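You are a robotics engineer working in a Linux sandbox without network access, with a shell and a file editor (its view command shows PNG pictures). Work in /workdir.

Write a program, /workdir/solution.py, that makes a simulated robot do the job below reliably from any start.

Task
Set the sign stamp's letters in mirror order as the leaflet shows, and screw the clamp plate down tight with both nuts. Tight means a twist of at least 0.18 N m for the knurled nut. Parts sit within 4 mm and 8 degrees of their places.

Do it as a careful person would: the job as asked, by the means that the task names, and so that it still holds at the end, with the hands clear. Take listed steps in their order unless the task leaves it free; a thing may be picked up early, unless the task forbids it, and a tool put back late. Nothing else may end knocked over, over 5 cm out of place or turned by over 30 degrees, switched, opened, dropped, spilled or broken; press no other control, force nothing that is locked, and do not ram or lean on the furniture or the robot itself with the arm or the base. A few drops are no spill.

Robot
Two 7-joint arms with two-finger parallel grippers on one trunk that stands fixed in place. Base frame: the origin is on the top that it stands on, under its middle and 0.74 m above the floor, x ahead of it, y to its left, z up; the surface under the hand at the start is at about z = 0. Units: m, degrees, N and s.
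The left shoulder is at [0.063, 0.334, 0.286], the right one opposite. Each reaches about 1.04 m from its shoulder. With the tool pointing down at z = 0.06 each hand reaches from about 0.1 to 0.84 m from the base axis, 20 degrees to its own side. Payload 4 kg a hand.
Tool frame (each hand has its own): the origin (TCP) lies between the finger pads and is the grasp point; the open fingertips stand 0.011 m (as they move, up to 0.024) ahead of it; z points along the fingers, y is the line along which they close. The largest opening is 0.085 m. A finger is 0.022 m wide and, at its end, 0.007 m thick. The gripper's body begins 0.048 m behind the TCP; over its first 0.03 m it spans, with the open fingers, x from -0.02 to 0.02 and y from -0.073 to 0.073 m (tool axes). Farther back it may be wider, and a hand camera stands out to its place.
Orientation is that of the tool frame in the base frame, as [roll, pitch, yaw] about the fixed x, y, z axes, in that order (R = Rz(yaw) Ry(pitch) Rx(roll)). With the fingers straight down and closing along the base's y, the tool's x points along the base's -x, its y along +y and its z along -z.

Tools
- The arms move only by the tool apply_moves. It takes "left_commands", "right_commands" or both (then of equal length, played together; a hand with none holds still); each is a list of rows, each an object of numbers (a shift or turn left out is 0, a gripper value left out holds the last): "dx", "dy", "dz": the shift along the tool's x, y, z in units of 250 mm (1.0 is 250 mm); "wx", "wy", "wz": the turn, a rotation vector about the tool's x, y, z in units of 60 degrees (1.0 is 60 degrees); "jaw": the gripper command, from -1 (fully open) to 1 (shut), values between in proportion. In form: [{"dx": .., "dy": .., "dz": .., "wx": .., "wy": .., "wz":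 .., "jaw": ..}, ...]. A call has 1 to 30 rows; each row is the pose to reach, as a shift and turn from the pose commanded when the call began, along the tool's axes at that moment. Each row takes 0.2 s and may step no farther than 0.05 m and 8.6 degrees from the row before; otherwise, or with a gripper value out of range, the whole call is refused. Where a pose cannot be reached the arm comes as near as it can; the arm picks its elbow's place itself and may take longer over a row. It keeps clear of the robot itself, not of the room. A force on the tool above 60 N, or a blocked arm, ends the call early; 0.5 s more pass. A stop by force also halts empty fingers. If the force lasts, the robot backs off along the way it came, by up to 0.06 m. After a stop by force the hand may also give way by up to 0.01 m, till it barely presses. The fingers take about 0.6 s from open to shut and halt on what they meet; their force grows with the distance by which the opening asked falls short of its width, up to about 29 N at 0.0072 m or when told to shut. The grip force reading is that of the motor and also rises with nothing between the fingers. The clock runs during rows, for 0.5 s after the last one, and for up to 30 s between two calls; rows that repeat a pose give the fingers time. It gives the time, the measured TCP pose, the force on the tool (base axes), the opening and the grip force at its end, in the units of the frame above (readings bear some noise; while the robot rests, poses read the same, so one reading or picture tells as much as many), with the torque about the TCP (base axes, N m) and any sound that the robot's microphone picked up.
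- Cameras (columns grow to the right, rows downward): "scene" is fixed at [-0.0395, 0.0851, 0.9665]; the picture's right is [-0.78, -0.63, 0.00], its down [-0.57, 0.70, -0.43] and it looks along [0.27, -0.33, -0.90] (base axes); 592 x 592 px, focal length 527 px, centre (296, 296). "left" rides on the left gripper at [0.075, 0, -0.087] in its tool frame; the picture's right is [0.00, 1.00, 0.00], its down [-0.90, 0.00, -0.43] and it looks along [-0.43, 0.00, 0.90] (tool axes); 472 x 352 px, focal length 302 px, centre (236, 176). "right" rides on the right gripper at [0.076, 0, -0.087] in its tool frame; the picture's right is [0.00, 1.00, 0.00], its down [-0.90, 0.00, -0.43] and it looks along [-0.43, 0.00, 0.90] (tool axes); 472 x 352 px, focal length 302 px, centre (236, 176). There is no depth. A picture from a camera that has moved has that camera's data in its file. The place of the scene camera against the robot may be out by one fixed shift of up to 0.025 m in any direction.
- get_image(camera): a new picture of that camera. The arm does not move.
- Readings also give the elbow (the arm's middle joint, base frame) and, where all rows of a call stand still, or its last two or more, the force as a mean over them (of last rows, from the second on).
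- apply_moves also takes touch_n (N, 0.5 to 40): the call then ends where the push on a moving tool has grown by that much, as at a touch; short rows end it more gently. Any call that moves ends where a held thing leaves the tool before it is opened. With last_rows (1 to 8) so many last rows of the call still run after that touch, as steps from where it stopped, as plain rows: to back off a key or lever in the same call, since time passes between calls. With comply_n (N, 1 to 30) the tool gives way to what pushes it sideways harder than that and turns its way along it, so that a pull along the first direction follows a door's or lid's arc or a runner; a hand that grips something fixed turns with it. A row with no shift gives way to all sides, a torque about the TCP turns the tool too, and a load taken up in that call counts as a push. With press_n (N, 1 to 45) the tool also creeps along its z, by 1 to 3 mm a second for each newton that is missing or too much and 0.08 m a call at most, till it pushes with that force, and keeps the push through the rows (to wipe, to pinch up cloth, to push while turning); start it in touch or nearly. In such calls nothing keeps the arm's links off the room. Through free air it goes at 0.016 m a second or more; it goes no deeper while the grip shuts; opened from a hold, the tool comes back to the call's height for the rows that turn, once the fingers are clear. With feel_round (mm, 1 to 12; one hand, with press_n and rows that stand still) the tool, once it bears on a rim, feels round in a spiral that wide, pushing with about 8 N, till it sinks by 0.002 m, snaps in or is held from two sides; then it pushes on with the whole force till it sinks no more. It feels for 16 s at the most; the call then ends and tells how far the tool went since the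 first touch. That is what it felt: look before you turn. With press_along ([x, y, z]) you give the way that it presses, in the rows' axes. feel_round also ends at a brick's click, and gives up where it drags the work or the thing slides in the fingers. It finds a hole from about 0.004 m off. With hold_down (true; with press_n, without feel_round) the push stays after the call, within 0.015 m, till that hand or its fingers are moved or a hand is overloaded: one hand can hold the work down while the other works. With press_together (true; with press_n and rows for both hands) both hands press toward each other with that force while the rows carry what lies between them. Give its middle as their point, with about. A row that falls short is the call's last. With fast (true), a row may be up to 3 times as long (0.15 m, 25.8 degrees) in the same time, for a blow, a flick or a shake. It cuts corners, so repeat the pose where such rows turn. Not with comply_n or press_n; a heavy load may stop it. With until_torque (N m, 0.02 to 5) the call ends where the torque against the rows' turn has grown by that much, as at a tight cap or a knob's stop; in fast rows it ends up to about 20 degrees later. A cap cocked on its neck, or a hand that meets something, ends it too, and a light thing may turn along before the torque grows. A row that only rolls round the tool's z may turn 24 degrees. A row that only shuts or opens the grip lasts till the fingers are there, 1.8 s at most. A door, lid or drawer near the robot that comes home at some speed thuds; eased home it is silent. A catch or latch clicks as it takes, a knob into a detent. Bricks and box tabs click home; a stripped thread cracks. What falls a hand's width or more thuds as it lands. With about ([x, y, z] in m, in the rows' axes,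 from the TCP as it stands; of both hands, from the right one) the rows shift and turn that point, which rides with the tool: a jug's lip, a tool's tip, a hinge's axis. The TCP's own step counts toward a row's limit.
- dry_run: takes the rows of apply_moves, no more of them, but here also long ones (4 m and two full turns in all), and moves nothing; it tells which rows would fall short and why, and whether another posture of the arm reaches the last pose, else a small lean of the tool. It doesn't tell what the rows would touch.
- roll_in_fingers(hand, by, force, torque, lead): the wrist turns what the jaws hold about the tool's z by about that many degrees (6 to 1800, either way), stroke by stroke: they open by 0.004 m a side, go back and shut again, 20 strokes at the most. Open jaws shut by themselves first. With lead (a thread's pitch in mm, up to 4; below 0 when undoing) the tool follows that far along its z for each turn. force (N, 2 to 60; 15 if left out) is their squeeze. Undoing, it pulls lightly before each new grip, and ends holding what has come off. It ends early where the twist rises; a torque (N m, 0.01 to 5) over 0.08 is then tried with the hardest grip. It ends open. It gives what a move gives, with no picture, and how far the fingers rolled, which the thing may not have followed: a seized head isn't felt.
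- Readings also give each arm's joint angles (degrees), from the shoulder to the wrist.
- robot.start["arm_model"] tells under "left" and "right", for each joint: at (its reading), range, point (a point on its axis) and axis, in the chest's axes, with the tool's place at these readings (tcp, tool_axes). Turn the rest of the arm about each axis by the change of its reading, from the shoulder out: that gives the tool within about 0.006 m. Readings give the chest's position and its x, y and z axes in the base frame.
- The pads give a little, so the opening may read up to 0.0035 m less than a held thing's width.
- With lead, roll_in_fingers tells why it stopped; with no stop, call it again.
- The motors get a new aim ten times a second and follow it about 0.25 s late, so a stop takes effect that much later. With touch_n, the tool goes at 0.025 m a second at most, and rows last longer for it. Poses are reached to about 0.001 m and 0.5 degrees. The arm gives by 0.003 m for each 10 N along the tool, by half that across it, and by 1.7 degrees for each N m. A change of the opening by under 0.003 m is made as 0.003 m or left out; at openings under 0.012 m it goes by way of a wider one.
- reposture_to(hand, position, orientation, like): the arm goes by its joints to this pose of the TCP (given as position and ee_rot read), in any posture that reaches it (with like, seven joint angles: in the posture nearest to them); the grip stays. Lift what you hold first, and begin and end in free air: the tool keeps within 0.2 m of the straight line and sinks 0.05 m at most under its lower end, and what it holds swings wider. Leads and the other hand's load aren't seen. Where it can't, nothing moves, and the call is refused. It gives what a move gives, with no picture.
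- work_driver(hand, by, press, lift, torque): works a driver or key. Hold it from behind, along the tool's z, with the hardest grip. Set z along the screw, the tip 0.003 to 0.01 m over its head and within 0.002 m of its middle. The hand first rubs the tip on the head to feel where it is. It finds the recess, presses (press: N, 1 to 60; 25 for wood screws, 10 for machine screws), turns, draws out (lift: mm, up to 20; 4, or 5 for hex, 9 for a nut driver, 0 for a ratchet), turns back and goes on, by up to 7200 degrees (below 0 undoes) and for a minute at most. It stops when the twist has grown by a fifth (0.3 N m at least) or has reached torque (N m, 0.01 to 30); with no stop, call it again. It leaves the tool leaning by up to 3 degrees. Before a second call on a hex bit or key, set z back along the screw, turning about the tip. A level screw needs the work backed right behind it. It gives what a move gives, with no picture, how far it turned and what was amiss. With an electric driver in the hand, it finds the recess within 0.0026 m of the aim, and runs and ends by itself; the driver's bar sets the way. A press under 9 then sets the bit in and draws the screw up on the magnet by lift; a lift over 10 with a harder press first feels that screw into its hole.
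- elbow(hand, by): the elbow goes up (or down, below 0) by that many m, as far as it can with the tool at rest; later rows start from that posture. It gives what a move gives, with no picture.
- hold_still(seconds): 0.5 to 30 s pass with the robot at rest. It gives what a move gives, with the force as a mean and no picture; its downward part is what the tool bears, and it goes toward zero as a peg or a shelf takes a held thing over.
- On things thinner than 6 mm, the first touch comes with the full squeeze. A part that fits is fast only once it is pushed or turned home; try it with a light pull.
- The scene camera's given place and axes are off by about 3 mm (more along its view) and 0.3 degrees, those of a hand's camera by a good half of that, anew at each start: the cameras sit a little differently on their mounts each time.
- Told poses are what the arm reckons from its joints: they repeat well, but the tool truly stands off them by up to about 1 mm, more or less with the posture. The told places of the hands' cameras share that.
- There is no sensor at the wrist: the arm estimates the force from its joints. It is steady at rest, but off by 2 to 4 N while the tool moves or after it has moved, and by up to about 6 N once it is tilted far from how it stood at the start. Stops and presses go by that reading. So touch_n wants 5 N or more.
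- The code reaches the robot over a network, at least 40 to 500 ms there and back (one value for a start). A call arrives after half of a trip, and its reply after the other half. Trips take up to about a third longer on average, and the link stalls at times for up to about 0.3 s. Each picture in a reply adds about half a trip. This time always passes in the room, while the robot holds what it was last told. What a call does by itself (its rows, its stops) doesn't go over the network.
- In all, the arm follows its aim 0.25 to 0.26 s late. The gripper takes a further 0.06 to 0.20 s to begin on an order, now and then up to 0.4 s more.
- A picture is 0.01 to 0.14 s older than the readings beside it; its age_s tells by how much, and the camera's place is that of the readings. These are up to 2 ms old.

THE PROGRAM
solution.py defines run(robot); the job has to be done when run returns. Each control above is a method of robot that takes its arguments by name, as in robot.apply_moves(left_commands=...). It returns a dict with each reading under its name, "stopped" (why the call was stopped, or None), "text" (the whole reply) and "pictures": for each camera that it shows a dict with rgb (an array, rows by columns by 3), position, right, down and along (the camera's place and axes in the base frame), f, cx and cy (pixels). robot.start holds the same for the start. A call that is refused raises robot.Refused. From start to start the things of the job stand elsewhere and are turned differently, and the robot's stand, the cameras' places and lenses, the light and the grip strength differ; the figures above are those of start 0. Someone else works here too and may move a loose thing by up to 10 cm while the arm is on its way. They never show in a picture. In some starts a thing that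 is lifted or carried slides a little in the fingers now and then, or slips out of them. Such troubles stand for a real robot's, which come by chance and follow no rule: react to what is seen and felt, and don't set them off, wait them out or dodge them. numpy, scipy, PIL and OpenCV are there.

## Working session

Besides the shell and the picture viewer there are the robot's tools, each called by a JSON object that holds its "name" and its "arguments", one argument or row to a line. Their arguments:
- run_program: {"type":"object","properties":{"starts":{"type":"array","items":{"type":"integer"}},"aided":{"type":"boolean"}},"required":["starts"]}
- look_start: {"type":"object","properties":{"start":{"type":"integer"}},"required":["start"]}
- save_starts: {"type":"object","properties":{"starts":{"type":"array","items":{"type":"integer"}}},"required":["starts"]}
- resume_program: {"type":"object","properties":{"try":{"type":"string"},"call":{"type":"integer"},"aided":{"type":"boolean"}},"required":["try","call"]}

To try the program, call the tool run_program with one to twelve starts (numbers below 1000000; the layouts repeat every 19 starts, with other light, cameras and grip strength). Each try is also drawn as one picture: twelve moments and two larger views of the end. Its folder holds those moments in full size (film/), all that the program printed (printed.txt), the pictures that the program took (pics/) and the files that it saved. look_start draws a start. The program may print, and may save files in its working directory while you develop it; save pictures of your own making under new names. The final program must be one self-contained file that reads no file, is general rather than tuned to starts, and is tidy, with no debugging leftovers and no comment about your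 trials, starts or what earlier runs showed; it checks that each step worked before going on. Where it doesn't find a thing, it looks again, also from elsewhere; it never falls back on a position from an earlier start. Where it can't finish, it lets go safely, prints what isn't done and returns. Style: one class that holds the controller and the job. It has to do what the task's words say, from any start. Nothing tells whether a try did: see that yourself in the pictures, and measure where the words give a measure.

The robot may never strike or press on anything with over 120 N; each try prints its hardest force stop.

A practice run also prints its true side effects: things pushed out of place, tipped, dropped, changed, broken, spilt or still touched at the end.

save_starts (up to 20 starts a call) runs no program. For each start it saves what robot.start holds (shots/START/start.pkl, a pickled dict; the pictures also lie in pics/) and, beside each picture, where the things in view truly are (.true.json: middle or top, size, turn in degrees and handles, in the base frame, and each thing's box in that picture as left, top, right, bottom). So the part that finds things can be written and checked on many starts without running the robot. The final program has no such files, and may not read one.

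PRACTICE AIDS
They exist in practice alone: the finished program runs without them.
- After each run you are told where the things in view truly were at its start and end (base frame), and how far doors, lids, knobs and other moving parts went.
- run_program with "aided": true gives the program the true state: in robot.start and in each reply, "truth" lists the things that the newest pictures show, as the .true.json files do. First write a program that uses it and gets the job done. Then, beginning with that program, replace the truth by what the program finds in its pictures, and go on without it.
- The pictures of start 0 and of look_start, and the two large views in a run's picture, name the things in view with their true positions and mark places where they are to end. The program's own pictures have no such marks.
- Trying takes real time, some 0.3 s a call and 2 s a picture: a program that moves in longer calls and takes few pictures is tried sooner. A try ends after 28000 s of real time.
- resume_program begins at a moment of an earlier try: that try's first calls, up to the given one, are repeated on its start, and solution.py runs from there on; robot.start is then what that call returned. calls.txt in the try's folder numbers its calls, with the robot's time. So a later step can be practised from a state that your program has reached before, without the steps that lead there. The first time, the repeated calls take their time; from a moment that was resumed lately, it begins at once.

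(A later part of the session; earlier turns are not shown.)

```bash
cd /workdir && cat src/20_plan.py src/30_look.py
```

```text
    # ---------------------------------------------------------------- reach and clearance

    @staticmethod
    def joints_for(hand, pose):
        """The joint angles that give a tool pose with the elbow straight up."""
        mirror = np.diag([1, SIDE[hand], 1, 1])
        pose = mirror @ pose @ mirror
        x, y, z = pose[:3, 3] - WRIST_TO_TCP * pose[:3, 2] - SHOULDER["left"]
        bend = np.arccos(np.clip((x * x + y * y + z * z - UPPER_ARM ** 2 - FOREARM ** 2) / (2 * UPPER_ARM * FOREARM), -1, 1))
        pitch = np.arctan2(np.hypot(x, y), z) - np.arctan2(FOREARM * np.sin(bend), UPPER_ARM + FOREARM * np.cos(bend))
        swing, pitch, bend = np.degrees([np.arctan2(y, x), pitch, bend])
        wrist = turn("y", -pitch - bend) @ turn("z", -swing) @ pose @ turn("z", 180)
        twist = (np.degrees(np.arctan2(wrist[1, 2], wrist[0, 2])) + 90) % 180 - 90
        wrist = turn("z", -twist) @ wrist
        nod, roll = np.degrees([np.arctan2(wrist[0, 2], wrist[2, 2]), np.arctan2(wrist[1, 0], wrist[1, 1])])
        return np.array([-swing, pitch, 0, bend, twist, nod, roll])

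    @staticmethod
    def to_polar(hand, pose):
        """A tool pose as the wrist's bearing and distance from the arm's base, the height, the roll and two leans."""
        x, y, _ = pose[:3, 3] - WRIST_TO_TCP * pose[:3, 2] - SHOULDER[hand]
        bearing = np.degrees(np.arctan2(y, x))
        local = turn("z", -bearing) @ pose @ DOWN
        axis = np.cross([0, 0, 1], local[:3, 2])
        lean = axis / max(norm(axis), 1e-9) * lean_of(local)
        roll = yaw_of(from_vector(np.r_[0, 0, 0, -lean]) @ local)
        return np.array([bearing, np.hypot(x, y), pose[2, 3], roll, lean[0], lean[1]])

    @staticmethod
    def from_polar(hand, polar):
        bearing, radius, height, roll = np.moveaxis(np.atleast_2d(polar)[:, :4], 1, 0)
        lean = np.tile(np.eye(4), (len(roll), 1, 1))
        lean[:, :3, :3] = Rotation.from_rotvec(np.radians(np.c_[np.atleast_2d(polar)[:, 4:], 0 * roll])).as_matrix()
        swing = turn("z", bearing)
        poses = swing @ lean @ turn("z", roll) @ DOWN
        poses[:, :3, 3] = SHOULDER[hand] + radius[:, None] * swing[:, :3, 0] + WRIST_TO_TCP * poses[:, :3, 2]
        poses[:, 2, 3] = height
        return poses

    @staticmethod
    def in_reach(hand, poses):
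        distance = norm(poses[:, :3, 3] - WRIST_TO_TCP * poses[:, :3, 2] - SHOULDER[hand], axis=1)
        return bool(np.all((distance > WRIST_REACH[0]) & (distance < WRIST_REACH[1])))

    def attainable(self, hand, poses):
        """Whether the arm's joints allow a short straight move through these poses."""
        if not self.in_reach(hand, poses):
            return False
        joints = self.joints_for(hand, poses[-1])
        return abs(joints[0]) < 150 and abs(joints[5]) < 112 and abs(self.to_polar(hand, poses[-1])[3]) < ROLL_RANGE

    @staticmethod
    def fingertip(opening):
        """How far the fingertips stand ahead of the TCP."""
        return 0.011 + np.sqrt(0.057 ** 2 - (min(opening, FULL_OPENING) / 2 - 0.0046) ** 2) - 0.043

    def lowest_finger(self, pose, opening):
        """The height of the fingers' lowest corner at a tool pose."""
        return carry(pose, np.c_[oblong(0.022, opening + 0.014), np.full(4, self.fingertip(opening))])[:, 2].min()

    def hand_balls(self, opening):
        """Balls (x, y, z, radius) in the tool frame that together cover the hand."""
        tip, inner = self.fingertip(opening), opening / 2
        balls = [(0, 0, -0.066, 0.024), (0, 0, -0.1, 0.04), (0, 0, -0.13, 0.042), (0.05, 0, -0.115, 0.018), (0.079, 0, -0.1, 0.023)]
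        balls += [(0, 0, z, 0.048) for z in (-0.17, -0.21, -0.25, -0.29)]
        balls += [(0.056, y, -0.17, 0.027) for y in (-0.026, 0, 0.026)]
        for side in (-1, 1):
            balls += [(x, side * (inner + 0.0035), tip - 0.004, 0.004) for x in (-0.007, 0, 0.007)]
            balls += [(x, side * (inner + 0.005), tip - z, 0.006) for x in (-0.005, 0.005) for z in (0.013, 0.024)]
            balls += [(x, side * (inner + 0.009), tip - 0.037, 0.01) for x in (-0.005, 0.005)]
            balls += [(x, side * (inner + 0.018), tip - 0.055, 0.014) for x in (-0.006, 0.006)]
            balls += [(0, side * (0.4 * inner + 0.04), -0.062, 0.016), (0, side * 0.052, -0.088, 0.016)]
        return np.array(balls)

    @staticmethod
    def load_balls(kind, grip):
        if kind == "stamp":
            balls = [(x, y, 0.005, 0.006) for x in (-0.005, 0.005) for y in (-0.01, 0.01)] + [(0, 0, z, 0.013) for z in (0.015, 0.026)]
        elif kind == "nut":
            balls = [(0.008 * np.cos(a), 0.008 * np.sin(a), 0.005, 0.005) for a in np.arange(6) * np.pi / 3]
        else:
            balls = [(x, y, 0.008, 0.008) for x in np.linspace(-0.108, 0.108, 12) for y in (-0.033, -0.011, 0.011, 0.033)]
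        balls = np.array(balls)
        return np.c_[carry(grip, balls[:, :3]), balls[:, 3]]

    def pose_of(self, thing):
        if thing.state == "held":
            return self.tool(thing.hand) @ thing.grip
        return self.bed.pose @ thing.slot.place if thing.state == "set" else thing.pose

    def solids(self, things):
        return [(self.pose_of(thing) @ pose, half) for thing in things for pose, half in SOLIDS[thing.kind]]

    def opaque(self, things):
        return [(self.pose_of(thing) @ pose, half) for thing in things for pose, half in OPAQUE[thing.kind]]

    def rods(self, hand, moving):
        """The mast, both arm bases and the other arm, as rods with round ends; for a later move, only a parked arm counts."""
        rods = list(MAST_RODS)
        for shoulder in SHOULDER.values():
            rods += [(shoulder * [1, 1, 0], shoulder, 0.054), (shoulder - [0, 0, 0.02], shoulder, 0.08)]
        other = self.other(hand)
        if moving or other in self.parked:
            pose, elbow = self.tool(other), self.state[other + "_elbow"]
            wrist = pose[:3, 3] - WRIST_TO_TCP * pose[:3, 2]
            rods += [(SHOULDER[other], elbow, 0.065), (elbow, wrist, 0.065), (wrist, pose[:3, 3] - 0.06 * pose[:3, 2], 0.095)]
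        return rods

    @staticmethod
    def other(hand):
        return "left" if hand == "right" else "right"

    def gaps(self, hand, poses, balls, ignore=(), moving=False):
        """For each tool pose, the least gap between the balls and everything known to stand about.

        The small balls, of fingertips and loads, may come down to the table. Unrecognised clutter is known only by
        a generous hull, so a slight overlap with it still counts as a small gap.
        """
        points, radii = carry(np.asarray(poses), balls[:, :3]), balls[:, 3]
        low, high = points.min(axis=(0, 1)) - 0.09, points.max(axis=(0, 1)) + 0.09
        gap = np.minimum(points[..., 2] - radii + 0.012 * (radii < 0.0135), 0.04)
        about = [thing for thing in self.things if thing.state not in ("held", "gone") and not any(thing is one for one in ignore)]
        for pose, half in self.solids(about) + [MAST_BOX]:
            if norm(np.clip(pose[:3, 3], low, high) - pose[:3, 3]) < norm(half):
                beyond = abs((points - pose[:3, 3]) @ pose[:3, :3]) - half
                gap = np.minimum(gap, norm(np.maximum(beyond, 0), axis=-1) + np.minimum(beyond.max(axis=-1), 0) - radii)
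        for start, end, radius in self.rods(hand, moving):
            offset, axis = points - start, np.subtract(end, start)
            along = np.clip(offset @ axis / (axis @ axis), 0, 1)
            gap = np.minimum(gap, norm(offset - along[..., None] * axis, axis=-1) - radius - radii)
        if self.clutter is not None:
            cells = np.moveaxis((points - MAP_CORNER) / MAP_CELL - 0.5, -1, 0)
            free = ndimage.map_coordinates(self.clutter, cells, order=1, mode="nearest") - radii
            gap = np.minimum(gap, np.maximum(free, 0.003 + 0.06 * free))
        return gap.min(axis=1)

    # ---------------------------------------------------------------- travel

    def sweep(self, hand, stops):
        """Poses, one a row, that swing about the arm's base through stops in polar form."""
        poses = []
        for start, end in zip(stops, stops[1:]):
            probe = self.from_polar(hand, np.linspace(start, end, 9))
            steps = to_vector(inv(probe[:-1]) @ probe[1:])
            count = int(8 * max(norm(steps[:, :3], axis=1).max() / 0.044, norm(steps[:, 3:], axis=1).max() / 8.0)) + 1
            poses.extend(self.from_polar(hand, np.linspace(start, end, count + 1)[1:]))
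        return np.array(poses)

    def routes(self, hand, goal, opening):
        """Ways to the goal that keep the hand and its load clear, the shorter and safer first."""
        here, load = self.tool(hand), self.held[hand]
        start, end = self.to_polar(hand, here), self.to_polar(hand, goal)
        wound = -SIDE[hand] * self.state[hand + "_joint angles"][6]
        if abs(start[3]) > 140 and abs(wound) > 60 and start[3] * wound < 0:
            start[3] += 360 * np.sign(wound)
        balls = np.vstack([self.hand_balls(width) for width in {self.opening(hand), opening or self.opening(hand)}]
                          + ([self.load_balls(load.kind, load.grip)] if load else []))
        ends = self.gaps(hand, [here, goal], balls, moving=True) - 0.002
        detours = [[start, end]]
        for size in np.linspace(0.15, 1, 90):
            vias = np.array([start, end]) + np.sort(self.random.uniform(-0.6, 0.6, 2)).clip(0)[::-1, None] * np.array([end - start, start - end])
            vias += size * self.random.uniform(-1, 1, (2, 6)) * [18, 0.14, 0, 50, 0, 0]
            vias[:, 2] += size * self.random.uniform(0, 0.25)
            vias[:, 3] = vias[:, 3].clip(-ROLL_RANGE, ROLL_RANGE)
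            vias[:, 4:] *= self.random.uniform(1 - size, 1)
            detours.append([start, *vias, end])
        tight = []
        for stops in detours:
            poses = self.sweep(hand, stops)
            if self.in_reach(hand, poses[len(poses) // 8:]):
                probes = np.concatenate([poses, (poses + np.concatenate([[here], poses[:-1]])) / 2])
                gaps = self.gaps(hand, probes, balls, moving=True)
                wanted = [gap + 0.1 * norm(probes[:, :3, 3] - pose[:3, 3], axis=1) for gap, pose in zip(ends, (here, goal))]
                lack = (np.min(wanted, axis=0).clip(max=0.011) - gaps).max()
                if lack <= 0:
                    yield poses
                elif gaps.min() > min(0.001, *ends):
                    tight.append((lack, poses))
        yield from (poses for _, poses in sorted(tight, key=lambda way: way[0]))

    def cramped(self, hand):
        """Whether a straying elbow might meet the wall behind the leaflet."""
        return self.leaflet is None or WALL_BEHIND - carry(inv(self.leaflet.pose), [SHOULDER[hand]])[0, 1] < UPPER_ARM + 0.03

    def travel(self, hand, goal, opening=None, onward=None):
        """Takes the hand through free air to the goal, provided that it could go straight on from there to onward."""
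        if self.other(hand) not in self.parked:
            self.park(self.other(hand))
        return self.fly(hand, goal, opening, onward)

    def fly(self, hand, goal, opening=None, onward=None):
        wound = onward is not None and abs(self.state[hand + "_joint angles"][2]) > 80
        poses = None if wound else self.route(hand, goal, opening, onward)
        if poses is None:
            load = self.held[hand]
            self.unwind(hand)
            if load and not self.holds(hand):
                return False
            poses = self.route(hand, goal, opening, onward)
        return poses is not None and self.follow(hand, poses, opening)

    def route(self, hand, goal, opening=None, onward=None):
        """A clear way to the goal that the arm can follow, if there is one."""
        self.raise_elbow(hand, 0.06 if self.cramped(hand) else 0.2)
        for poses in itertools.islice(self.routes(hand, goal, opening), 2):
            if self.can_follow(hand, poses if onward is None else [*poses, onward]):
                return poses
        return None

    def follow(self, hand, poses, opening=None):
        """Runs along a route leg by leg, and puts the elbow up again between the legs."""
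        allowed, leg = (0.06, 7) if self.cramped(hand) else (0.2, 29)
        for first in range(0, len(poses), leg):
            if self.play(hand, [*poses[first:first + leg], poses[first:first + leg][-1]], opening):
                return False
            self.raise_elbow(hand, allowed)
        return True

    def high_poses(self, hand, bearings, radii):
        """The few roomiest of these poses in the high air, the earlier named first."""
        roll, balls = np.clip(self.to_polar(hand, self.tool(hand))[3], -100, 100), self.hand_balls(FULL_OPENING)
        poses = [self.from_polar(hand, [bearing, radius, CRUISE, spin, 0, 0])[0]
                 for bearing in bearings for radius in radii for spin in (roll, 0, 100, -100)]
        return sorted(poses, key=lambda pose: -min(self.gaps(hand, [pose], balls)[0], 0.02))[:6]

    def unwind(self, hand):
        """Takes the hand to where the upper arm stands upright; there the shoulder can turn back without moving the rest."""
        bearing = self.to_polar(hand, self.tool(hand))[0]
        for pose in self.high_poses(hand, bearing + np.array([0, 25, -25, 50, -50]), [UPRIGHT]):
            poses = self.route(hand, pose)
            if poses is not None:
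                if self.follow(hand, poses):
                    self.raise_elbow(hand, 0.02)
                    self.reposture(hand, pose)
                return

    def park(self, hand):
        """Stands a hand high on its own side, out of the other's way."""
        for pose in self.high_poses(hand, SIDE[hand] * np.array([45, 70, 100, 15, -15]), [UPRIGHT, 0.17]):
            if self.fly(hand, pose):
                break
        self.parked.add(hand)

    # ---------------------------------------------------------------- pictures

    def look(self, camera):
        self.latest = self.view_of(camera, self.robot.get_image(camera=camera)["pictures"][camera])
        return self.latest

    def view_of(self, camera, picture):
        """A picture with its camera's data and its pixels sorted by colour, judged against the green of the table."""
        told = shift(*picture["position"])
        told[:3, :3] = Rotation.from_matrix(np.transpose([picture["right"], picture["down"], picture["along"]])).as_matrix()
        rgb = np.asarray(picture["rgb"], np.float32)
        red, green, blue = np.moveaxis(np.log(cv2.GaussianBlur(rgb, (0, 0), 0.8) + 4), -1, 0)
        warm, cool = red - green, blue - green
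        lit = (green > 4.2) & (np.maximum(red, green) < 5.45)
        self.learn_tint(camera, warm[lit], cool[lit])
        tint = self.table_tint.get(camera, (0, -0.03, -0.18))
        warm, cool = warm - tint[1], cool - tint[2]
        table = (warm > -0.07) & (warm + 0.4 * abs(cool) < 0.085) & (cool < 0.07) & (green > 3.3)
        light = green - (np.percentile(green[table], 70) if table.mean() > 0.03 else 4.95)
        grey = (cool > 0.045) & (warm < 0.22) & (warm > -0.03)
        r, g, b = np.moveaxis(rgb * np.exp([-tint[1], 0, -tint[2]]).astype(np.float32), -1, 0)
        view = SimpleNamespace(
            number=next(self.numbers), camera=camera, told=told, focal=picture["f"], centre=np.array([picture["cx"], picture["cy"]]), size=rgb.shape[1::-1],
            table=table, bright=grey & (light > -0.38), dark=grey & (light < -0.25),
            paper=(warm > 0.1) & (warm < 0.25) & (cool > -0.09) & (cool < 0.08) & (light > -0.45),
            wood=(warm > 0.13) & (warm < 0.42) & (cool < -0.07) & (cool > -0.48),
            brass=(warm > -0.05) & (warm < 0.75) & (cool < -0.12 - 1.35 * np.clip(warm, 0.05, 0.35)),
            glare=(light > 0.28) & (green > 5.3),
            redness=np.clip((r - 1.3 * g - 0.5 * np.maximum(0.7 * g - b, 0)) / (r + 12), 0, 0.5),
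            signal=np.dstack([(r + g + b) / 3, 1.6 * (r - g), 0.9 * (g - b)]), fingers=[])
        if camera in SIDE:
            view.tool, opening = self.tool(camera), self.opening(camera)
            tip = self.fingertip(opening)
            for side in (-1, 1):
                near = side * opening / 2
                parts = [box((-0.012, 0.012), (near - side * 0.0005, near + side * 0.011), (tip - 0.04, tip + 0.001)),
                         box((-0.016, 0.016), (near + side * 0.003, near + side * 0.024), (tip - 0.06, tip - 0.032)),
                         box((-0.021, 0.021), (near * 0.5 + side * 0.004, side * 0.075), (-0.1, tip - 0.05))]
                view.fingers += [(view.tool @ pose, half) for pose, half in parts]
        return view

    def learn_tint(self, camera, warm, cool):
        """Takes the greenest common colour of a camera's pictures as that of the table."""
        counts = ndimage.uniform_filter(np.histogram2d(warm, cool, 45, [(-0.3, 0.15), (-0.45, 0.0)])[0], 3) * 9
        peaks = np.argwhere((counts == ndimage.maximum_filter(counts, 7)) & (counts > 3000))
        if len(peaks):
            i, j = peaks[0]
            near = (abs(warm + 0.295 - 0.01 * i) < 0.03) & (abs(cool + 0.445 - 0.01 * j) < 0.04)
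            found, known = (near.sum(), np.median(warm[near]), np.median(cool[near])), self.table_tint.get(camera)
            if known is None or found[1] < known[1] - 0.05 or (found[0] > known[0] and found[1] < known[1] + 0.05):
                self.table_tint[camera] = found

    def eye(self, view):
        return view.told @ self.mount.get(view.camera, np.eye(4))

    def project(self, view, points, eye=None):
        eye = self.eye(view) if eye is None else eye
        local = (np.asarray(points) - eye[:3, 3]) @ eye[:3, :3]
        return view.centre + view.focal * local[..., :2] / np.maximum(local[..., 2:], 1e-4)

    def on_level(self, view, pixel, height):
        """Where the ray through a pixel meets a level plane."""
        eye = self.eye(view)
        ray = eye[:3, :3] @ np.r_[(np.asarray(pixel) - view.centre) / view.focal, 1]
        return eye[:3, 3] + ray * (height - eye[2, 3]) / min(ray[2], -1e-3)

    def pixel_size(self, view, point):
        return norm(self.eye(view)[:3, 3] - point) / view.focal

    @staticmethod
    def sample(layer, pixels, smooth=cv2.INTER_LINEAR):
        """The values of a picture layer at rows and columns of pixel places; zero outside it."""
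        places = np.clip(pixels - 0.5, -9, 9999).astype(np.float32)
        return cv2.remap(layer.astype(np.float32, copy=False), places[..., 0], places[..., 1], smooth)

    def in_sight(self, view, points, boxes=(), border=3):
        """Which points lie inside the picture and behind neither the fingers nor these boxes."""
        pixels, eye = self.project(view, points), self.eye(view)[:3, 3]
        seen = np.all((pixels > border) & (pixels < np.subtract(view.size, border)), axis=-1)
        for pose, half in (*view.fingers, *boxes):
            start, ray = (points - pose[:3, 3]) @ pose[:3, :3], (eye - points) @ pose[:3, :3] + 1e-9
            near, far = (1e-4 - half - start) / ray, (half - 1e-4 - start) / ray
            seen &= np.minimum(near, far).max(axis=-1).clip(min=0) >= np.maximum(near, far).min(axis=-1).clip(max=1)
        return seen

    # ---------------------------------------------------------------- fitting a part's edges

    @staticmethod
    def prism(corners, bottom, top, spacing, role="solid"):
        """Points on the edges of an upright prism, whose corners run with the solid on their left.

        A row holds the point, the edge's direction, the normals of the two faces that meet there, the offset to the
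        edge across the wall, and a role: 1 for a pocket, whose rim shows only above a wall in sight, 2 for a glyph.
        """
        corners, up, mark = np.array(corners, float), np.array([0, 0, 1.0]), {"pocket": 1, "glyph": 2}.get(role, 0)
        sides = np.c_[np.roll(corners, -1, axis=0) - corners, np.zeros(len(corners))]
        along = sides / norm(sides, axis=1, keepdims=True)
        outward, rows = np.cross(along, up), []
        for k, corner in enumerate(corners):
            count = max(int(norm(sides[k]) / spacing), 1)
            for point in np.r_[corner, 0] + sides[k] * (np.arange(count)[:, None] + 0.5) / count:
                rows.append(np.r_[point + top * up, along[k], outward[k], up, (bottom - top) * up, mark])
                if role != "rim":
                    rows.append(np.r_[point + bottom * up, along[k], outward[k], -up, (top - bottom) * up, mark])
            if role == "solid" and len(corners) == 4:
                for height in np.arange(bottom + spacing, top - spacing / 2, spacing):
                    rows.append(np.r_[corner, height, up, outward[k], outward[k - 1], 0, 0, 0, mark])
        return np.array(rows)

    def outline(self, kind, glyph=None):
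        """The edge points of a kind of part, in its own frame."""
        if (kind, glyph) not in self.outlines:
            if kind == "stamp":
                foot = self.prism(oblong(STAMP_WIDTH, FOOT_DEPTH), 0, FOOT_TOP, 0.002)
                parts = [foot[(foot[:, 2] < FOOT_TOP) | (abs(foot[:, 1]) > STAMP_DEPTH / 2)]]
                body = self.prism(oblong(STAMP_WIDTH, STAMP_DEPTH), FOOT_TOP, STAMP_BODY, 0.002)
                parts += [body[body[:, 2] > FOOT_TOP]]
                parts += [self.prism(ring, STAMP_BODY, STAMP_TOP, 0.0015, "glyph") for ring in self.glyph_rings(glyph)]
            elif kind == "nut":
                parts = [self.prism(circle(NUT_RADIUS - 0.0003, 36), 0, NUT_THICK, 1),
                         self.prism(circle(NUT_BORE, 24)[::-1], 0, NUT_THICK, 1, "rim")]
            elif kind == "bed":
                parts = [self.prism(oblong(BED_LENGTH, BED_WIDTH), 0, BED_TOP, 0.004)]
                parts += [self.prism(oblong(POCKET_LENGTH, POCKET_WIDTH, y)[::-1], POCKET_FLOOR, BED_TOP, 0.004, "pocket") for y, _ in ROWS]
            else:
                parts = [self.prism(oblong(PLATE_LENGTH, PLATE_WIDTH), 0, PLATE_THICK, 0.004)]
                parts += [self.prism(oblong(WINDOW_LENGTH, WINDOW_WIDTH, y)[::-1], 0, PLATE_THICK, 0.004, "window") for y, _ in ROWS]
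            self.outlines[kind, glyph] = np.vstack(parts)
        return self.outlines[kind, glyph]

    @staticmethod
    def glyph_rings(glyph):
        return [np.array(ring.split(), float).reshape(-1, 2) * 1e-4 for ring in GLYPHS.get(glyph, ())]

    def model(self, thing):
        """A part's edge points and the boxes that may hide them, in its own frame.

        The bed counts with what is set on it. Since stamps can slide along their row, only edges that run along it count.
        """
        edges, boxes = self.outline(thing.kind, thing.glyph), OPAQUE["stamp"] if thing.kind == "stamp" else []
        for part in self.known(state=("set",)) if thing is self.bed else ():
            boxes = boxes + [(part.slot.place @ pose, half) for pose, half in OPAQUE[part.kind]]
            more = self.outline(part.kind, part.glyph)
            more = more if part.kind == "plate" else more[(more[:, 15] == 2) & (abs(more[:, 3]) > 0.95)][::2]
            edges = np.vstack([edges, more + np.r_[part.slot.place[:3, 3], np.zeros(13)]])
        return edges, boxes

    def match_edges(self, view, edges, pose, reach, boxes):
        """For the edge points in sight: the points, the pixels where the picture shows them, the directions across, and how clearly."""
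        ray = carry(inv(pose), [self.eye(view)[:3, 3]]) - edges[:, :3]
        wall, face = (ray * edges[:, 6:9]).sum(axis=1) > 0, (ray * edges[:, 9:12]).sum(axis=1) > 0
        points, role = carry(pose, edges[:, :3]), edges[:, 15]
        pixels = self.project(view, points)
        along = self.project(view, points + 1e-4 * edges[:, 3:6] @ pose[:3, :3].T) - pixels
        along /= norm(along, axis=1, keepdims=True) + 1e-12
        across = along[:, ::-1] * [-1, 1]
        width = abs(((self.project(view, points + edges[:, 12:15] @ pose[:3, :3].T) - pixels) * across).sum(axis=1))
        plain = ~(wall & (width < 2.5) & (edges[:, 14] != 0))
        keep = np.select([role == 2, role == 1], [wall != face, wall & plain], (wall | face) & plain) & self.in_sight(view, points, boxes)
        pixels, along, across, role = pixels[keep], along[keep], across[keep], role[keep]
        if not keep.any():
            return edges[keep, :3], pixels, across, np.zeros(0)
        steps = np.arange(-reach - 1, reach + 1.01, 0.5)
        places = pixels[:, None] + steps[:, None] * across[:, None]
        profile = sum(self.sample(view.signal, places + k * along[:, None], cv2.INTER_CUBIC) for k in (-0.8, 0, 0.8)) / 3
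        slope = profile[:, 2:] - profile[:, :-2]
        slope = np.where(role[:, None] == 2, norm(slope[..., :2], axis=2), norm(slope, axis=2))
        peaks = (slope[:, 1:-1] >= slope[:, :-2]) & (slope[:, 1:-1] > slope[:, 2:])
        merit = peaks * slope[:, 1:-1] * np.exp(-0.7 * (steps[2:-2] / reach) ** 2)
        best, each = merit.argmax(axis=1) + 1, np.arange(len(pixels))
        before, top, after = slope[each, best - 1], slope[each, best], slope[each, best + 1]
        offset = steps[best + 1] + np.clip(0.25 * (before - after) / np.minimum(before - 2 * top + after, -1e-6), -0.5, 0.5)
        clarity = np.clip((top / (3 + 0.04 * profile[each, best + 1, 0]) - 0.6), 0, 1) * (merit.max(axis=1) > 0)
        return edges[keep, :3], pixels + offset[:, None] * across, across, clarity

    def fit(self, views, thing, guess, spread, reaches=(5, 3, 2, 1.5), others=(), calibrate=False, about=None):
        """Moves a part from a guessed pose, by about spread in each of its six freedoms, till its edges lie on those in the views.

        The freedoms are those of the part's own frame, or of about. With calibrate, the camera's mount is fitted too.
        Gives the pose, the share of edge points that found an edge, and their number.
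        """
        (edges, own_boxes), camera = self.model(thing), views[0].camera
        scale = np.r_[np.maximum(spread, 1e-7), [0.003, 0.003, 0.005, 0.3, 0.3, 0.3] * calibrate]
        mount, guessed = self.mount[camera], np.zeros(len(scale))
        about = guess if about is None else about
        seat = inv(about) @ guess

        def posed(values):
            return about @ from_vector(values[:6] * scale[:6]) @ seat

        def errors(values, matches):
            pose, change = posed(values), from_vector(values[6:] * scale[6:]) if calibrate else None
            return np.concatenate([
                ((self.project(view, carry(pose, points), view.told @ mount @ change if calibrate else None) - pixels) * across).sum(axis=1)
                for view, (points, pixels, across, _) in zip(views, matches)])

        for reach in reaches:
            pose = posed(guessed)
            boxes = [*others, *[(pose @ part, half) for part, half in own_boxes]]
            matches = [self.match_edges(view, edges, pose, reach, boxes) for view in views]
            clarity = np.concatenate([match[3] for match in matches])
            if len(clarity) < 12:
                return guess, 0.0, len(clarity)
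            for tolerance in (0.6 * reach, 0.4 * reach, 0.3 * reach):
                error = errors(guessed, matches)
                slopes = np.array([errors(guessed + step, matches) - error for step in 1e-3 * np.eye(len(scale))]) / 1e-3
                weighted = slopes * clarity / (1 + (error / tolerance) ** 2) ** 2
                guessed -= np.linalg.solve(weighted @ slopes.T + np.eye(len(scale)), weighted @ error + guessed)
            if calibrate:
                self.mount[camera] = mount @ from_vector(guessed[6:] * scale[6:])
        return posed(guessed), float(np.mean(clarity * (abs(errors(guessed, matches)) < 1))), len(clarity)
```

```bash
cd /workdir && cat src/35_find.py
```

```text
    # ---------------------------------------------------------------- finding things

    @staticmethod
    def grid(middle, count, step):
        """A level square of points about a middle, with x along the columns and y along the rows."""
        offsets = (np.arange(count) - (count - 1) / 2) * step
        return np.stack(np.broadcast_arrays(offsets[None], offsets[:, None], 0.0), axis=-1) + middle

    def blobs(self, view, mask, height, least, most):
        """The patches of a mask, clear of known things, whose area at that height lies in a range: each one's middle and pixels."""
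        _, labels, stats, middles = cv2.connectedComponentsWithStats(mask.astype(np.uint8))
        eye, hidden = self.eye(view), self.solids(self.known(state=("held", "set", "fixed")))
        for k in np.flatnonzero(stats[1:, 4] > 12) + 1:
            point = self.on_level(view, middles[k] + 0.5, height)
            depth = (point - eye[:3, 3]) @ eye[:3, 2]
            area = stats[k, 4] * depth ** 3 / (view.focal ** 2 * (eye[2, 3] - height))
            if least < area < most and depth < 0.6 and self.in_sight(view, self.grid(point, 2, 0.013), hidden).all():
                yield point, labels == k

    def share(self, view, mask, points, hidden=()):
        """The share of the points in sight that a mask covers; zero if most are out of sight."""
        seen = self.in_sight(view, points, hidden)
        return self.sample(mask, self.project(view, points[seen])[None]).mean() if seen.mean() > 0.4 else 0.0

    def table_round(self, view, pose, radius):
        return self.share(view, view.table, carry(pose, np.c_[circle(radius, 40), np.full(40, radius - 0.018)]))

    def glyph_bank(self):
        """Each glyph at each turn: its name and turn, where its stamp stands from its middle of area, and a small picture."""
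        if self.bank is None:
            names, offsets, pictures = [], [], []
            for glyph, yaw in itertools.product(GLYPHS, range(0, 360, 5)):
                rings = [ring @ turn("z", yaw)[:2, :2].T for ring in self.glyph_rings(glyph)]
                fine = cv2.fillPoly(np.zeros((256, 256), np.uint8), [np.int32(ring / PATCH_STEP * 8 + 128) for ring in rings], 255)
                middle = np.argwhere(fine).mean(axis=0)[::-1]
                fine = cv2.getRectSubPix(fine, (256, 256), tuple(middle.tolist()))
                picture = cv2.GaussianBlur(cv2.resize(fine, (32, 32), interpolation=cv2.INTER_AREA).astype(float), (0, 0), 0.8)
                names.append((glyph, yaw))
                offsets.append((127.5 - middle) * PATCH_STEP / 8)
                pictures.append(unit(picture.ravel() - picture.mean()))
            self.bank = names, np.array(offsets), np.array(pictures)
        return self.bank

    def likeness(self, view, glyph, pose):
        """How well the red in a picture agrees with a raised glyph on a stamp at this pose, from -1 to 1."""
        pixels = self.project(view, carry(pose, [[0, 0, STAMP_TOP]]))[0]
        half = int(0.0135 / self.pixel_size(view, pose[:3, 3] + STAMP_TOP * pose[:3, 2])) + 1
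        corner = np.round(pixels) - half

        def drawn(rings, height):
            rings = [self.project(view, carry(pose, np.c_[ring, np.full(len(ring), height)])) for ring in rings]
            return cv2.fillPoly(np.zeros((8 * half, 8 * half), np.uint8), [np.int32((ring - corner) * 64 - 8) for ring in rings], 1, shift=4)

        fine = np.max([drawn(self.glyph_rings(glyph), height) for height in np.linspace(STAMP_BODY, STAMP_TOP, 4)], axis=0)
        face = drawn([oblong(STAMP_WIDTH + 0.001, STAMP_DEPTH + 0.001)], STAMP_TOP - 0.001)[2::4, 2::4] > 0
        wanted = cv2.GaussianBlur(cv2.resize(fine.astype(float), (2 * half, 2 * half), interpolation=cv2.INTER_AREA), (0, 0), 0.7)[face]
        seen = self.sample(view.redness, self.grid(np.r_[corner + half, 0], 2 * half, 1)[..., :2])[face]
        return float(unit(wanted - wanted.mean()) @ unit(seen - seen.mean()))

    def stamps_in(self, view):
        """The stamps that stand on the table in a picture."""
        names, offsets, pictures = self.glyph_bank()
        for point, pixels in self.blobs(view, view.redness > 0.13, STAMP_TOP - 0.001, 3e-5, 3.6e-4):
            redness = view.redness * cv2.dilate(pixels.astype(np.uint8), np.ones((5, 5)))
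            for _ in range(2):
                points = self.grid(point, 32, PATCH_STEP)
                patch = self.sample(redness, self.project(view, points))
                point = np.average(points.reshape(-1, 3), axis=0, weights=patch.ravel() + 1e-9)
            scores = pictures @ unit(patch.ravel() - patch.mean())
            rounds = scores.reshape(len(GLYPHS), -1)
            peaks = np.flatnonzero((rounds == ndimage.maximum_filter1d(rounds, 9, mode="wrap")) & (rounds > max(0.72, scores.max() - 0.07)))
            peaks = [k for k in peaks[np.argsort(-scores[peaks])] if names[k][0] not in SAME_UPSIDE_DOWN or names[k][1] < 180]
            readings = []
            for k in peaks[:5]:
                stamp = self.sighting(view, "stamp", flat(*point[:2] + offsets[k], names[k][1]), level(0.001, 4), (2.5, 1.5), names[k][0])
                readings.append((self.likeness(view, stamp.glyph, stamp.pose), stamp))
            like, stamp = max(readings, key=lambda reading: reading[0] + 0.2 * reading[1].support, default=(0, None))
            if like > 0.8 and stamp.support > 0.65 and self.table_round(view, stamp.pose, 0.034) > 0.25:
                yield stamp

    def nuts_in(self, view):
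        """The nuts that lie on the table in a picture."""
        brass = ndimage.binary_fill_holes(cv2.morphologyEx(np.uint8(view.brass | view.glare), cv2.MORPH_CLOSE, np.ones((3, 3))))
        for point, pixels in self.blobs(view, brass, 0.7 * NUT_THICK, 2.5e-4, 1.1e-3):
            reach = 0.003 / self.pixel_size(view, point)
            nut = self.sighting(view, "nut", shift(*point[:2]), level(0.003, 0), (reach, reach / 2 + 1, 1.5))
            if nut.support > 0.6 and self.table_round(view, nut.pose, 0.024) > 0.4 and (view.redness[pixels] > 0.35).mean() < 0.1:
                yield nut

    def sighting(self, view, kind, guess, spread, reaches, glyph=None, others=()):
        """A thing as a picture shows it near a guessed pose."""
        thing = SimpleNamespace(kind=kind, glyph=glyph, state="loose", blur=self.pixel_size(view, guess[:3, 3]), seen_in=view.number)
        thing.pose, thing.support, thing.evidence = self.fit([view], thing, guess, spread, reaches, others)
        return thing

    def cover(self, view, boxes, window=None):
        """The pixels that boxes cover, in a picture or in a window (left, top, size) on it."""
        corner, size = (window[:2], (window[2],) * 2) if window else ((0, 0), view.size[::-1])
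        mask = np.zeros(size, np.uint8)
        for corners in corners_of(boxes):
            pixels = np.clip(self.project(view, corners) - corner - 0.5, -2000, 2000)
            cv2.fillConvexPoly(mask, cv2.convexHull(np.int32(pixels * 8)), 1, shift=3)
        return mask

    @staticmethod
    def middle(kind, pose):
        return pose[:3, 3] + MIDDLE[kind] * pose[:3, 2]

    @staticmethod
    def settled(kind, pose, floor=0.0):
        """The pose shifted up or down till the part rests on a floor."""
        boxes = OPAQUE[kind] + [GLYPH_BOX] if kind == "stamp" else SOLIDS[kind]
        return shift(z=floor - corners_of([(pose @ part, half) for part, half in boxes])[..., 2].min()) @ pose

    def floors(self, view, pixel):
        """The heights of the tops that a thing seen at this pixel may rest on."""
        heights, least = {0.0}, 0.0
        for pose, half in self.solids(self.known("plate") + self.known(state=("set", "fixed"))):
            top = round(pose[2, 3] + half[2] - 0.001, 3)
            outside = max(abs(carry(inv(pose), [self.on_level(view, pixel, top + 0.01)])[0, :2]) - half[:2])
            if top < 0.06 and half[0] > 0.005 and outside < 0.008:
                heights.add(top)
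                least = max(least, top * (outside < -0.012))
        return [height for height in heights if height >= least]

    def votes_for(self, view, kind, known):
        """Maps that speak for and against a kind of part and its glyph; they are silent on the fingers and on known things."""
        red = view.redness > 0.13
        own = view.wood | red if kind == "stamp" else ndimage.binary_closing(view.brass, np.ones((5, 5)))
        unsure = ~own & (view.paper if kind == "stamp" else view.glare)
        known = [thing for thing in known if thing.kind not in ("bed", "plate", "leaflet")]
        free = cv2.dilate(self.cover(view, view.fingers + self.solids(known)), np.ones((3, 3))) == 0
        return np.float32([2.0 * own - 1 + unsure, 3.0 * red - 0.7]) * free

    def best_shift(self, view, votes, kind, pose, reach):
        """Shifts a part's shape over the votes by up to reach pixels; gives the best sum, the shape's area and the shift."""
        middle = self.middle(kind, pose)
        half = int(0.036 / self.pixel_size(view, middle))
        left, top = np.int32(self.project(view, middle)) - half
        window = (left, top, 2 * half)
        shapes = [self.cover(view, [(pose @ part, size) for part, size in OPAQUE[kind]], window)]
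        if kind == "stamp":
            facing = pose[:3, 2] @ (self.eye(view)[:3, 3] - middle) > STAMP_BODY - MIDDLE[kind]
            shapes.append(self.cover(view, [(pose @ GLYPH_BOX[0], GLYPH_BOX[1])], window) & (1 if facing else 1 - shapes[0]))
        pixels = self.grid(np.array([left + half, top + half, 0]), 2 * (half + reach), 1)[..., :2]
        sums = sum(cv2.matchTemplate(self.sample(layer, pixels), np.float32(shape), cv2.TM_CCORR) for layer, shape in zip(votes, shapes))
        _, best, _, place = cv2.minMaxLoc(sums)
        return best, max(shapes[0].sum(), 1), np.subtract(place, reach)

    def rough_poses(self, view, votes, kind, pixel):
        """The dozen ways of lying that suit a patch of a picture best."""
        guesses = []
        for floor, (lie, period) in itertools.product(self.floors(view, pixel), LIES[kind]):
            lying = self.settled(kind, lie, floor)
            height = self.middle(kind, lying)[2]
            for yaw in range(0, period, 12):
                pose = turn("z", yaw) @ lying
                point = self.on_level(view, pixel, height)
                pose = shift(*point - self.middle(kind, pose)) @ pose
                score, _, step = self.best_shift(view, votes, kind, pose, int(0.012 / self.pixel_size(view, point)))
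                guesses.append((score, shift(*self.on_level(view, pixel + step, height) - point) @ pose))
        return [pose for _, pose in sorted(guesses, key=lambda guess: -guess[0])[:12]]

    def read_stray(self, kind, guess, sights, free):
        """A part fitted to sights (a view, its votes and the patch's area); it rests level unless it is free to lean."""
        thing, views = SimpleNamespace(kind=kind, glyph=None, state="stray", blur=SHARP, sights=sights), [sight[0] for sight in sights]
        middle, thing.seen_in = self.middle(kind, guess), views[0].number
        size = self.pixel_size(views[0], middle)
        spread = [0.002, 0.002, 0.003, 12, 12, 6] if free else level(0.002, 6)
        thing.pose, thing.support, thing.evidence = self.fit(views, thing, guess, spread, (0.003 / size + 1, 0.002 / size + 1, 2, 1.5), about=shift(*middle))
        sums = [(*self.best_shift(view, votes, kind, thing.pose, 1)[:2], area) for view, votes, area in sights]
        thing.filled = np.mean([score / max(covered, area) for score, covered, area in sums])
        thing.merit = thing.support + 1.5 * thing.filled - 0.06 * free - 0.15 * (thing.pose[2, 2] < -0.8)
        return thing

    def crossing(self, first, point, second, other):
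        """The point on one camera's ray through a point that is nearest to another's ray; the point itself if the rays hardly differ."""
        eyes = self.eye(first)[:3, 3], self.eye(second)[:3, 3]
        rays = np.array([unit(point - eyes[0]), -unit(other - eyes[1])])
        return eyes[0] + rays[0] * np.linalg.lstsq(rays.T, eyes[1] - eyes[0], rcond=None)[0][0] if rays[0] @ rays[1] > -0.975 else point

    def strays_in(self, view, kind, known, earlier):
        """Stamps or nuts that lie anyhow, as after a fall. One that was seen earlier is fitted to those pictures too."""
        votes, backdrop = self.votes_for(view, kind, known), self.solids([self.leaflet] if self.leaflet else [])
        _, _, stats, middles = cv2.connectedComponentsWithStats(np.uint8(ndimage.binary_opening(votes[0] > 0.5, np.ones((3, 3)))))
        for (left, top, width, height, area), pixel in zip(stats[1:], middles[1:] + 0.5):
            point = self.on_level(view, pixel, 0.02)
            size, whole = self.pixel_size(view, point), min(left, top, *np.subtract(view.size, (left + width, top + height))) > 1
            if not (whole and 1.5e-4 < area * size ** 2 < 4e-3 and size < 0.0014 and self.in_sight(view, point[None], backdrop)[0]):
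                continue
            sight, guesses = (view, votes, area), self.rough_poses(view, votes, kind, pixel)
            thing = max((self.read_stray(kind, pose, [sight], free) for pose in guesses for free in (False, True)), key=lambda thing: thing.merit)
            for old in earlier:
                there = self.middle(kind, old.pose)
                if old.kind == kind and norm(self.project(view, there) - pixel) * size < 0.022:
                    starts = [thing.pose, *guesses, shift(*self.middle(kind, thing.pose) - there) @ old.pose]
                    starts = [shift(*self.crossing(view, self.middle(kind, pose), old.sights[0][0], there) - self.middle(kind, pose)) @ pose for pose in starts]
                    both = max((self.read_stray(kind, pose, [sight, *old.sights[:2]], True) for pose in (*starts, old.pose)), key=lambda thing: thing.merit)
                    thing = both if both.support > max(0.62, thing.support - 0.25) else thing
            if thing.support > 0.7 - 0.08 * (len(thing.sights) > 1) and thing.filled > 0.35:
                yield thing

    def best_place(self, view, kind):
        """Where a large part's pattern suits a picture best, and how well, from 0 to 1."""
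        height, colours, oblongs = PATTERNS[kind]
        points = self.grid((0.3, 0, height), 330, 0.004)
        votes = sum(weight * getattr(view, colour) for colour, weight in colours.items()) - 1.0 * view.table
        votes = self.sample(votes, self.project(view, points))
        best = (0.0, np.eye(4))
        for yaw in range(-180, 180 if kind == "leaflet" else 0, 4):
            x, y, _ = np.moveaxis(abs(self.grid((0, 0, 0), 121, 0.004) @ turn("z", yaw)[:3, :3] - np.array(oblongs)[:, None, None, 3:] * [0, 1, 0]), -1, 0)
            kernel = sum(weight * (x[k] < length / 2) * (y[k] < width / 2) for k, (weight, length, width, _) in enumerate(oblongs))
            inside, around = (cv2.filter2D(votes, -1, np.float32(part / part.sum()), borderType=cv2.BORDER_CONSTANT) for part in (kernel > 0, kernel < 0))
            scores = np.sqrt(inside.clip(min=0) * (-around).clip(min=0))
            if kind == "leaflet":
                scores *= points @ turn("z", yaw)[:3, 1] > 0.25  # it faces the robot
            if scores.max() > best[0]:
                best = (float(scores.max()), flat(*points[np.unravel_index(scores.argmax(), scores.shape)][:2], yaw))
        return best

    def slab_in(self, view, kind):
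        """The bed or the plate, if a picture shows enough of it; its y axis points away from the robot."""
        score, pose = self.best_place(view, kind)
        if score < 0.3:
            return None
        reach, pixel = 0.006 / self.pixel_size(view, pose[:3, 3]), self.project(view, np.r_[pose[:2, 3], PATTERNS[kind][0]])
        reaches, lies = (reach, reach * 0.6, 3, 2, 2), [(PLATE_ON_REST * (kind == "plate"), 0, 0)]
        if kind == "plate" and self.wary:
            lies += [(0, 0, 0), *itertools.product((0.015, 0.04), (-15, 0.1, 15), (-8, 0.1, 8))]
        slabs = []
        for height, roll, pitch in lies:
            middle = self.on_level(view, pixel, height + PLATE_THICK) if kind == "plate" else pose[:3, 3]
            guess = flat(*middle[:2], yaw_of(pose), height) @ turn("x", roll) @ turn("y", pitch)
            slabs.append(self.sighting(view, kind, guess, [0.005, 0.005, 0.01, 6, 4, 3] if roll else level(0.005, 3), reaches))
            slabs[-1].support -= 0.06 * bool(roll)
        slab = max(slabs, key=lambda slab: slab.support)
        ends = carry(slab.pose, [(x, y, 0.01) for x in (-0.06, 0.06, -0.115, 0.115) for y in (-0.02, 0.02)])
        return slab if slab.support > 0.55 and self.in_sight(view, ends).sum() >= 6 else None
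```

```bash
cd /workdir && cat src/37_track.py
```

```text
    # ---------------------------------------------------------------- keeping track of the table

    def known(self, kind=None, state=("loose",), glyph=None):
        return [thing for thing in self.things if thing.state in state and kind in (None, thing.kind) and glyph in (None, thing.glyph)]

    def missing(self, kind):
        """How many parts of a kind are unaccounted for, or known only as strays."""
        needed = collections.Counter(slot.glyph for slot in self.slots if slot.kind == kind)
        return sum((needed - collections.Counter(thing.glyph for thing in self.known(kind, ("loose", "held", "set")))).values())

    def forget(self, thing):
        """Strikes off a thing that is not as it should be, so that it is sought again."""
        self.spill, self.wary = self.pose_of(thing), True
        self.unchecked |= bool(self.known(state=("set",))) and apart(self.spill, self.bed.pose) < 0.2
        thing.state = "gone"
        if thing is self.plate:
            self.plate = None

    def chart(self, view, margin=2):
        """Marks as free the air through which a picture shows the bare table, and measures the distances to all the rest."""
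        bare = cv2.erode(view.table.astype(np.uint8), np.ones((2 * margin + 1,) * 2))
        self.seen_free |= self.sample(bare, self.project(view, MAP_POINTS).reshape(-1, MAP_SHAPE[2], 2)).reshape(MAP_SHAPE) > 0.5
        floor = MAP_POINTS[:, :, 0]
        for pose, half in self.solids([thing for thing in self.known(state=("loose", "fixed")) if thing is not self.leaflet]) + [MAST_BOX]:
            self.explained |= np.all(abs((floor - pose[:3, 3] * [1, 1, 0]) @ pose[:3, :3]) < half + 0.018, axis=-1)
        for x, y, _ in (*SHOULDER.values(), (0, 0, 0)):
            self.explained |= norm(floor[..., :2] - (x, y), axis=-1) < 0.1
        if self.leaflet:
            x, y, _ = np.moveaxis(carry(inv(self.leaflet.pose), floor), -1, 0)
            slope = (abs(x) < LEAFLET_WIDTH / 2 + 0.02) & (y > -0.03) & (y < WALL_BEHIND)
        else:
            slope = False
        table = ndimage.binary_opening(self.seen_free[..., 0], np.ones((3, 3)))
        corners = np.vstack([np.argwhere(table), (np.array(self.roomy) - MAP_CORNER[:2]) / MAP_CELL])
        over_table = cv2.fillConvexPoly(np.zeros(MAP_SHAPE[:2], np.uint8), cv2.convexHull(np.int32(corners[:, ::-1])), 1) > 0
        lowest = np.where(self.seen_free.any(axis=2), self.seen_free.argmax(axis=2), MAP_SHAPE[2])
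        lowest[over_table] = lowest[over_table].clip(max=round(TALLEST / MAP_CELL))
        lowest[self.explained | slope] = 0
        taken = np.arange(MAP_SHAPE[2]) < lowest[..., None]
        self.clutter = np.where(taken, 0.5 - ndimage.distance_transform_edt(taken), ndimage.distance_transform_edt(~taken) - 0.5) * MAP_CELL

    def note_leaflet(self, view):
        if self.leaflet is None or (self.leaflet.support < 0.85 and not self.calibrated):
            score, pose = self.best_place(view, "leaflet")
            if score > (self.leaflet.support if self.leaflet else 0.5):
                self.leaflet = self.replace(self.leaflet, SimpleNamespace(kind="leaflet", glyph=None, state="fixed", pose=pose, support=score))

    def replace(self, old, new):
        if old is not None:
            old.state = "gone"
        if new is not None:
            self.things.append(new)
        return new

    def note_slabs(self, view):
        """Looks for the bed and the plate if their places aren't known."""
        if self.bed is None:
            self.bed = self.replace(None, self.slab_in(view, "bed"))
            if self.bed:
                self.bed.state = "fixed"
        if self.plate is None:
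            self.plate = self.replace(None, self.slab_in(view, "plate"))
            if self.plate and not self.known("rest", ("fixed",)):
                self.things.append(SimpleNamespace(kind="rest", glyph=None, state="fixed", pose=self.plate.pose @ shift(z=-PLATE_ON_REST)))

    def note_loose(self, view):
        """Brings the loose things up to date: new ones are added, missing ones struck off, and sharper sightings replace older ones."""
        found = [*self.stamps_in(view), *self.nuts_in(view)]
        for pose, half in self.solids([slab for slab in (self.bed, self.plate) if slab and slab.state != "held"]):
            found = [new for new in found if max(abs((inv(pose) @ new.pose)[:2, 3]) - half[:2]) > 0.004]
        for thing in self.known():
            twins = [new for new in found if new.kind == thing.kind and apart(new.pose, thing.pose) < 0.016]
            found = [new for new in found if not any(new is twin for twin in twins)]
            inside = np.vstack([carry(pose, np.c_[circle(0.4, 6), np.zeros(6)] * half) for pose, half in self.solids([thing])])
            near = self.pixel_size(view, thing.pose[:3, 3]) < SHARP and self.in_sight(view, inside).mean() > 0.5
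            if twins:
                if twins[0].blur < max(thing.blur, SHARP) or apart(twins[0].pose, thing.pose) > 0.008:
                    vars(thing).update(vars(twins[0]))
            elif thing.kind != "plate" and self.share(view, view.table, inside) > 0.7:
                thing.state = "gone"
            elif near:
                again = self.sighting(view, thing.kind, thing.pose, [0.004, 0.004, 0, 0, 0, 3], (9, 6, 4, 2, 1.5), thing.glyph)
                if again.support > 0.65 and again.evidence > 30:
                    vars(thing).update(vars(again))
        self.things += found

    def note_strays(self, view, kind):
        """Seeks the stamps or nuts that are unaccounted for among things that lie anyhow."""
        earlier, others = self.known(kind, ("stray",)), self.known(state=("loose", "held", "set", "fixed"))
        found = list(self.strays_in(view, kind, others, earlier)) if self.missing(kind) else []
        for old in earlier:
            middle = self.middle(kind, old.pose)
            twins = [new for new in found if norm(self.middle(kind, new.pose) - middle) < 0.02]
            if twins:
                found = [new for new in found if new is not twins[0]]
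                vars(old).update(vars(twins[0]))
            elif (not self.missing(kind) or self.share(view, view.table, self.grid(middle, 3, 0.004).reshape(-1, 3)) > 0.7
                  or any(norm(self.middle(kind, thing.pose) - middle) < 0.012 for thing in self.known(kind))):
                old.state = "gone"
        self.things += [new for new in found if sum(apart(new.pose, miss) < 0.025 for miss in self.misses) < 5]

    def observe(self, hand):
        view = self.look(hand)
        self.note_leaflet(view)
        self.note_slabs(view)
        self.note_loose(view)
        for kind in LIES if self.wary else ():
            self.note_strays(view, kind)
        self.chart(view)
        return view

    def lookouts(self, hand, scatter):
        """Poses, in clear air, from which a hand overlooks its side of the table; scatter moves them about."""
        balls = self.hand_balls(FULL_OPENING)
        for bearing, radius in LOOKOUTS:
            bearing, roll = np.array([bearing, 0]) + scatter * self.random.uniform(-1, 1, 2) * [20, 100]
            for shrink, height in itertools.product((1, 0.8, 0.6, 0.4), (0.27 - 0.05 * scatter, CRUISE)):
                pose = self.from_polar(hand, [SIDE[hand] * bearing, max(radius * shrink, 0.1), height, roll, 0, 0])[0]
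                pose = pose @ shift(z=-WRIST_TO_TCP) @ turn("y", 12) @ shift(z=WRIST_TO_TCP)
                if self.attainable(hand, pose[None]) and self.gaps(hand, [pose], balls)[0] > 0.015:
                    yield pose
                    break

    def survey(self, enough=lambda: False, scatter=0):
        """Looks over the table with each empty hand, till it has seen enough."""
        for hand in sorted(SIDE, key=lambda hand: hand in self.parked):
            for pose in self.lookouts(hand, scatter) if self.held[hand] is None else ():
                if enough():
                    return
                if self.travel(hand, pose, FULL_OPENING):
                    self.observe(hand)

    def search(self, wanted, name):
        """Gives what wanted() finds among the known things, after looking for it from more and more places if need be."""
        for scatter in (0, 1, 1):
            if not wanted():
                self.survey(wanted, scatter)
                self.wary |= bool(self.calibrated) and not wanted()
        if not wanted():
            raise RuntimeError(f"{name} cannot be found")
        return wanted()

    def overlook(self, place, hands=()):
        """Takes a hand over a place at three rolls, and then the next hand; yields the hand at each stop."""
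        balls = self.hand_balls(FULL_OPENING)
        far = {hand: max(norm(place[:2, 3] - SHOULDER[hand][:2]), 0.55) + 0.1 * (hand in self.parked) for hand in self.calibrated}
        for hand in hands or sorted(far, key=far.get):
            polar = self.to_polar(hand, shift(*place[:2, 3], 0.17) @ DOWN)
            polar[1], first = np.clip(polar[1], 0.25, 0.66), 1 if self.to_polar(hand, self.tool(hand))[3] > 0 else -1
            for roll in (110, 0, -110):
                for polar[3] in first * (roll + np.array([0, 25, -25, 50, -50])):
                    pose = self.from_polar(hand, polar)
                    if self.gaps(hand, pose, balls)[0] > 0.011 and self.travel(hand, pose[0], FULL_OPENING):
                        self.raise_elbow(hand, 0.03)
                        yield hand
                        break

    def look_round(self):
        """Looks down on the place where a thing went missing, till all parts are accounted for."""
        stops, self.spill = self.overlook(self.spill), None
        for _ in range(3):
            if self.plate and all(self.missing(kind) <= len(self.known(kind, ("stray",))) for kind in LIES):
                return
            for hand in itertools.islice(stops, 1):
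                self.observe(hand)

    def calibrate(self, hand):
        """Measures how a hand's camera sits on its mount, from pictures of the bed at several rolls."""
        views = [self.observe(hand) for _ in self.overlook(self.search(lambda: self.bed, "the type bed").pose, [hand])]
        if len(views) > 1:
            mount, reaches = self.mount[hand], (8, 6, 4, 3, 2, 2, 1.5, 1.5)
            pose, support, _ = self.fit(views, self.bed, self.bed.pose, level(0.005, 3), reaches, calibrate=True)
            if support > 0.6:
                self.bed.pose = pose
                self.calibrated.add(hand)
                return
            self.mount[hand] = mount
            self.bed = self.replace(self.bed, None)

    def get_ready(self):
        """Gets to know the table, and the mounts of both cameras."""
        for hand in SIDE:
            self.roomy += list(carry(self.tool(hand), self.hand_balls(FULL_OPENING)[:, :3])[:, :2])
        for camera, picture in self.robot.start["pictures"].items():
            view = self.view_of(camera, picture)
            if camera in SIDE:
                self.note_leaflet(view)
            self.chart(view, 2 if camera in SIDE else 14)
        for hand in SIDE:
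            self.lift(hand, max(CRUISE - self.tool(hand)[2, 3], 0))
        self.survey()
        for hand in ("right", "left") * 3:
            if hand not in self.calibrated:
                self.calibrate(hand)
        if not self.calibrated:
            raise RuntimeError("the type bed cannot be measured")
```

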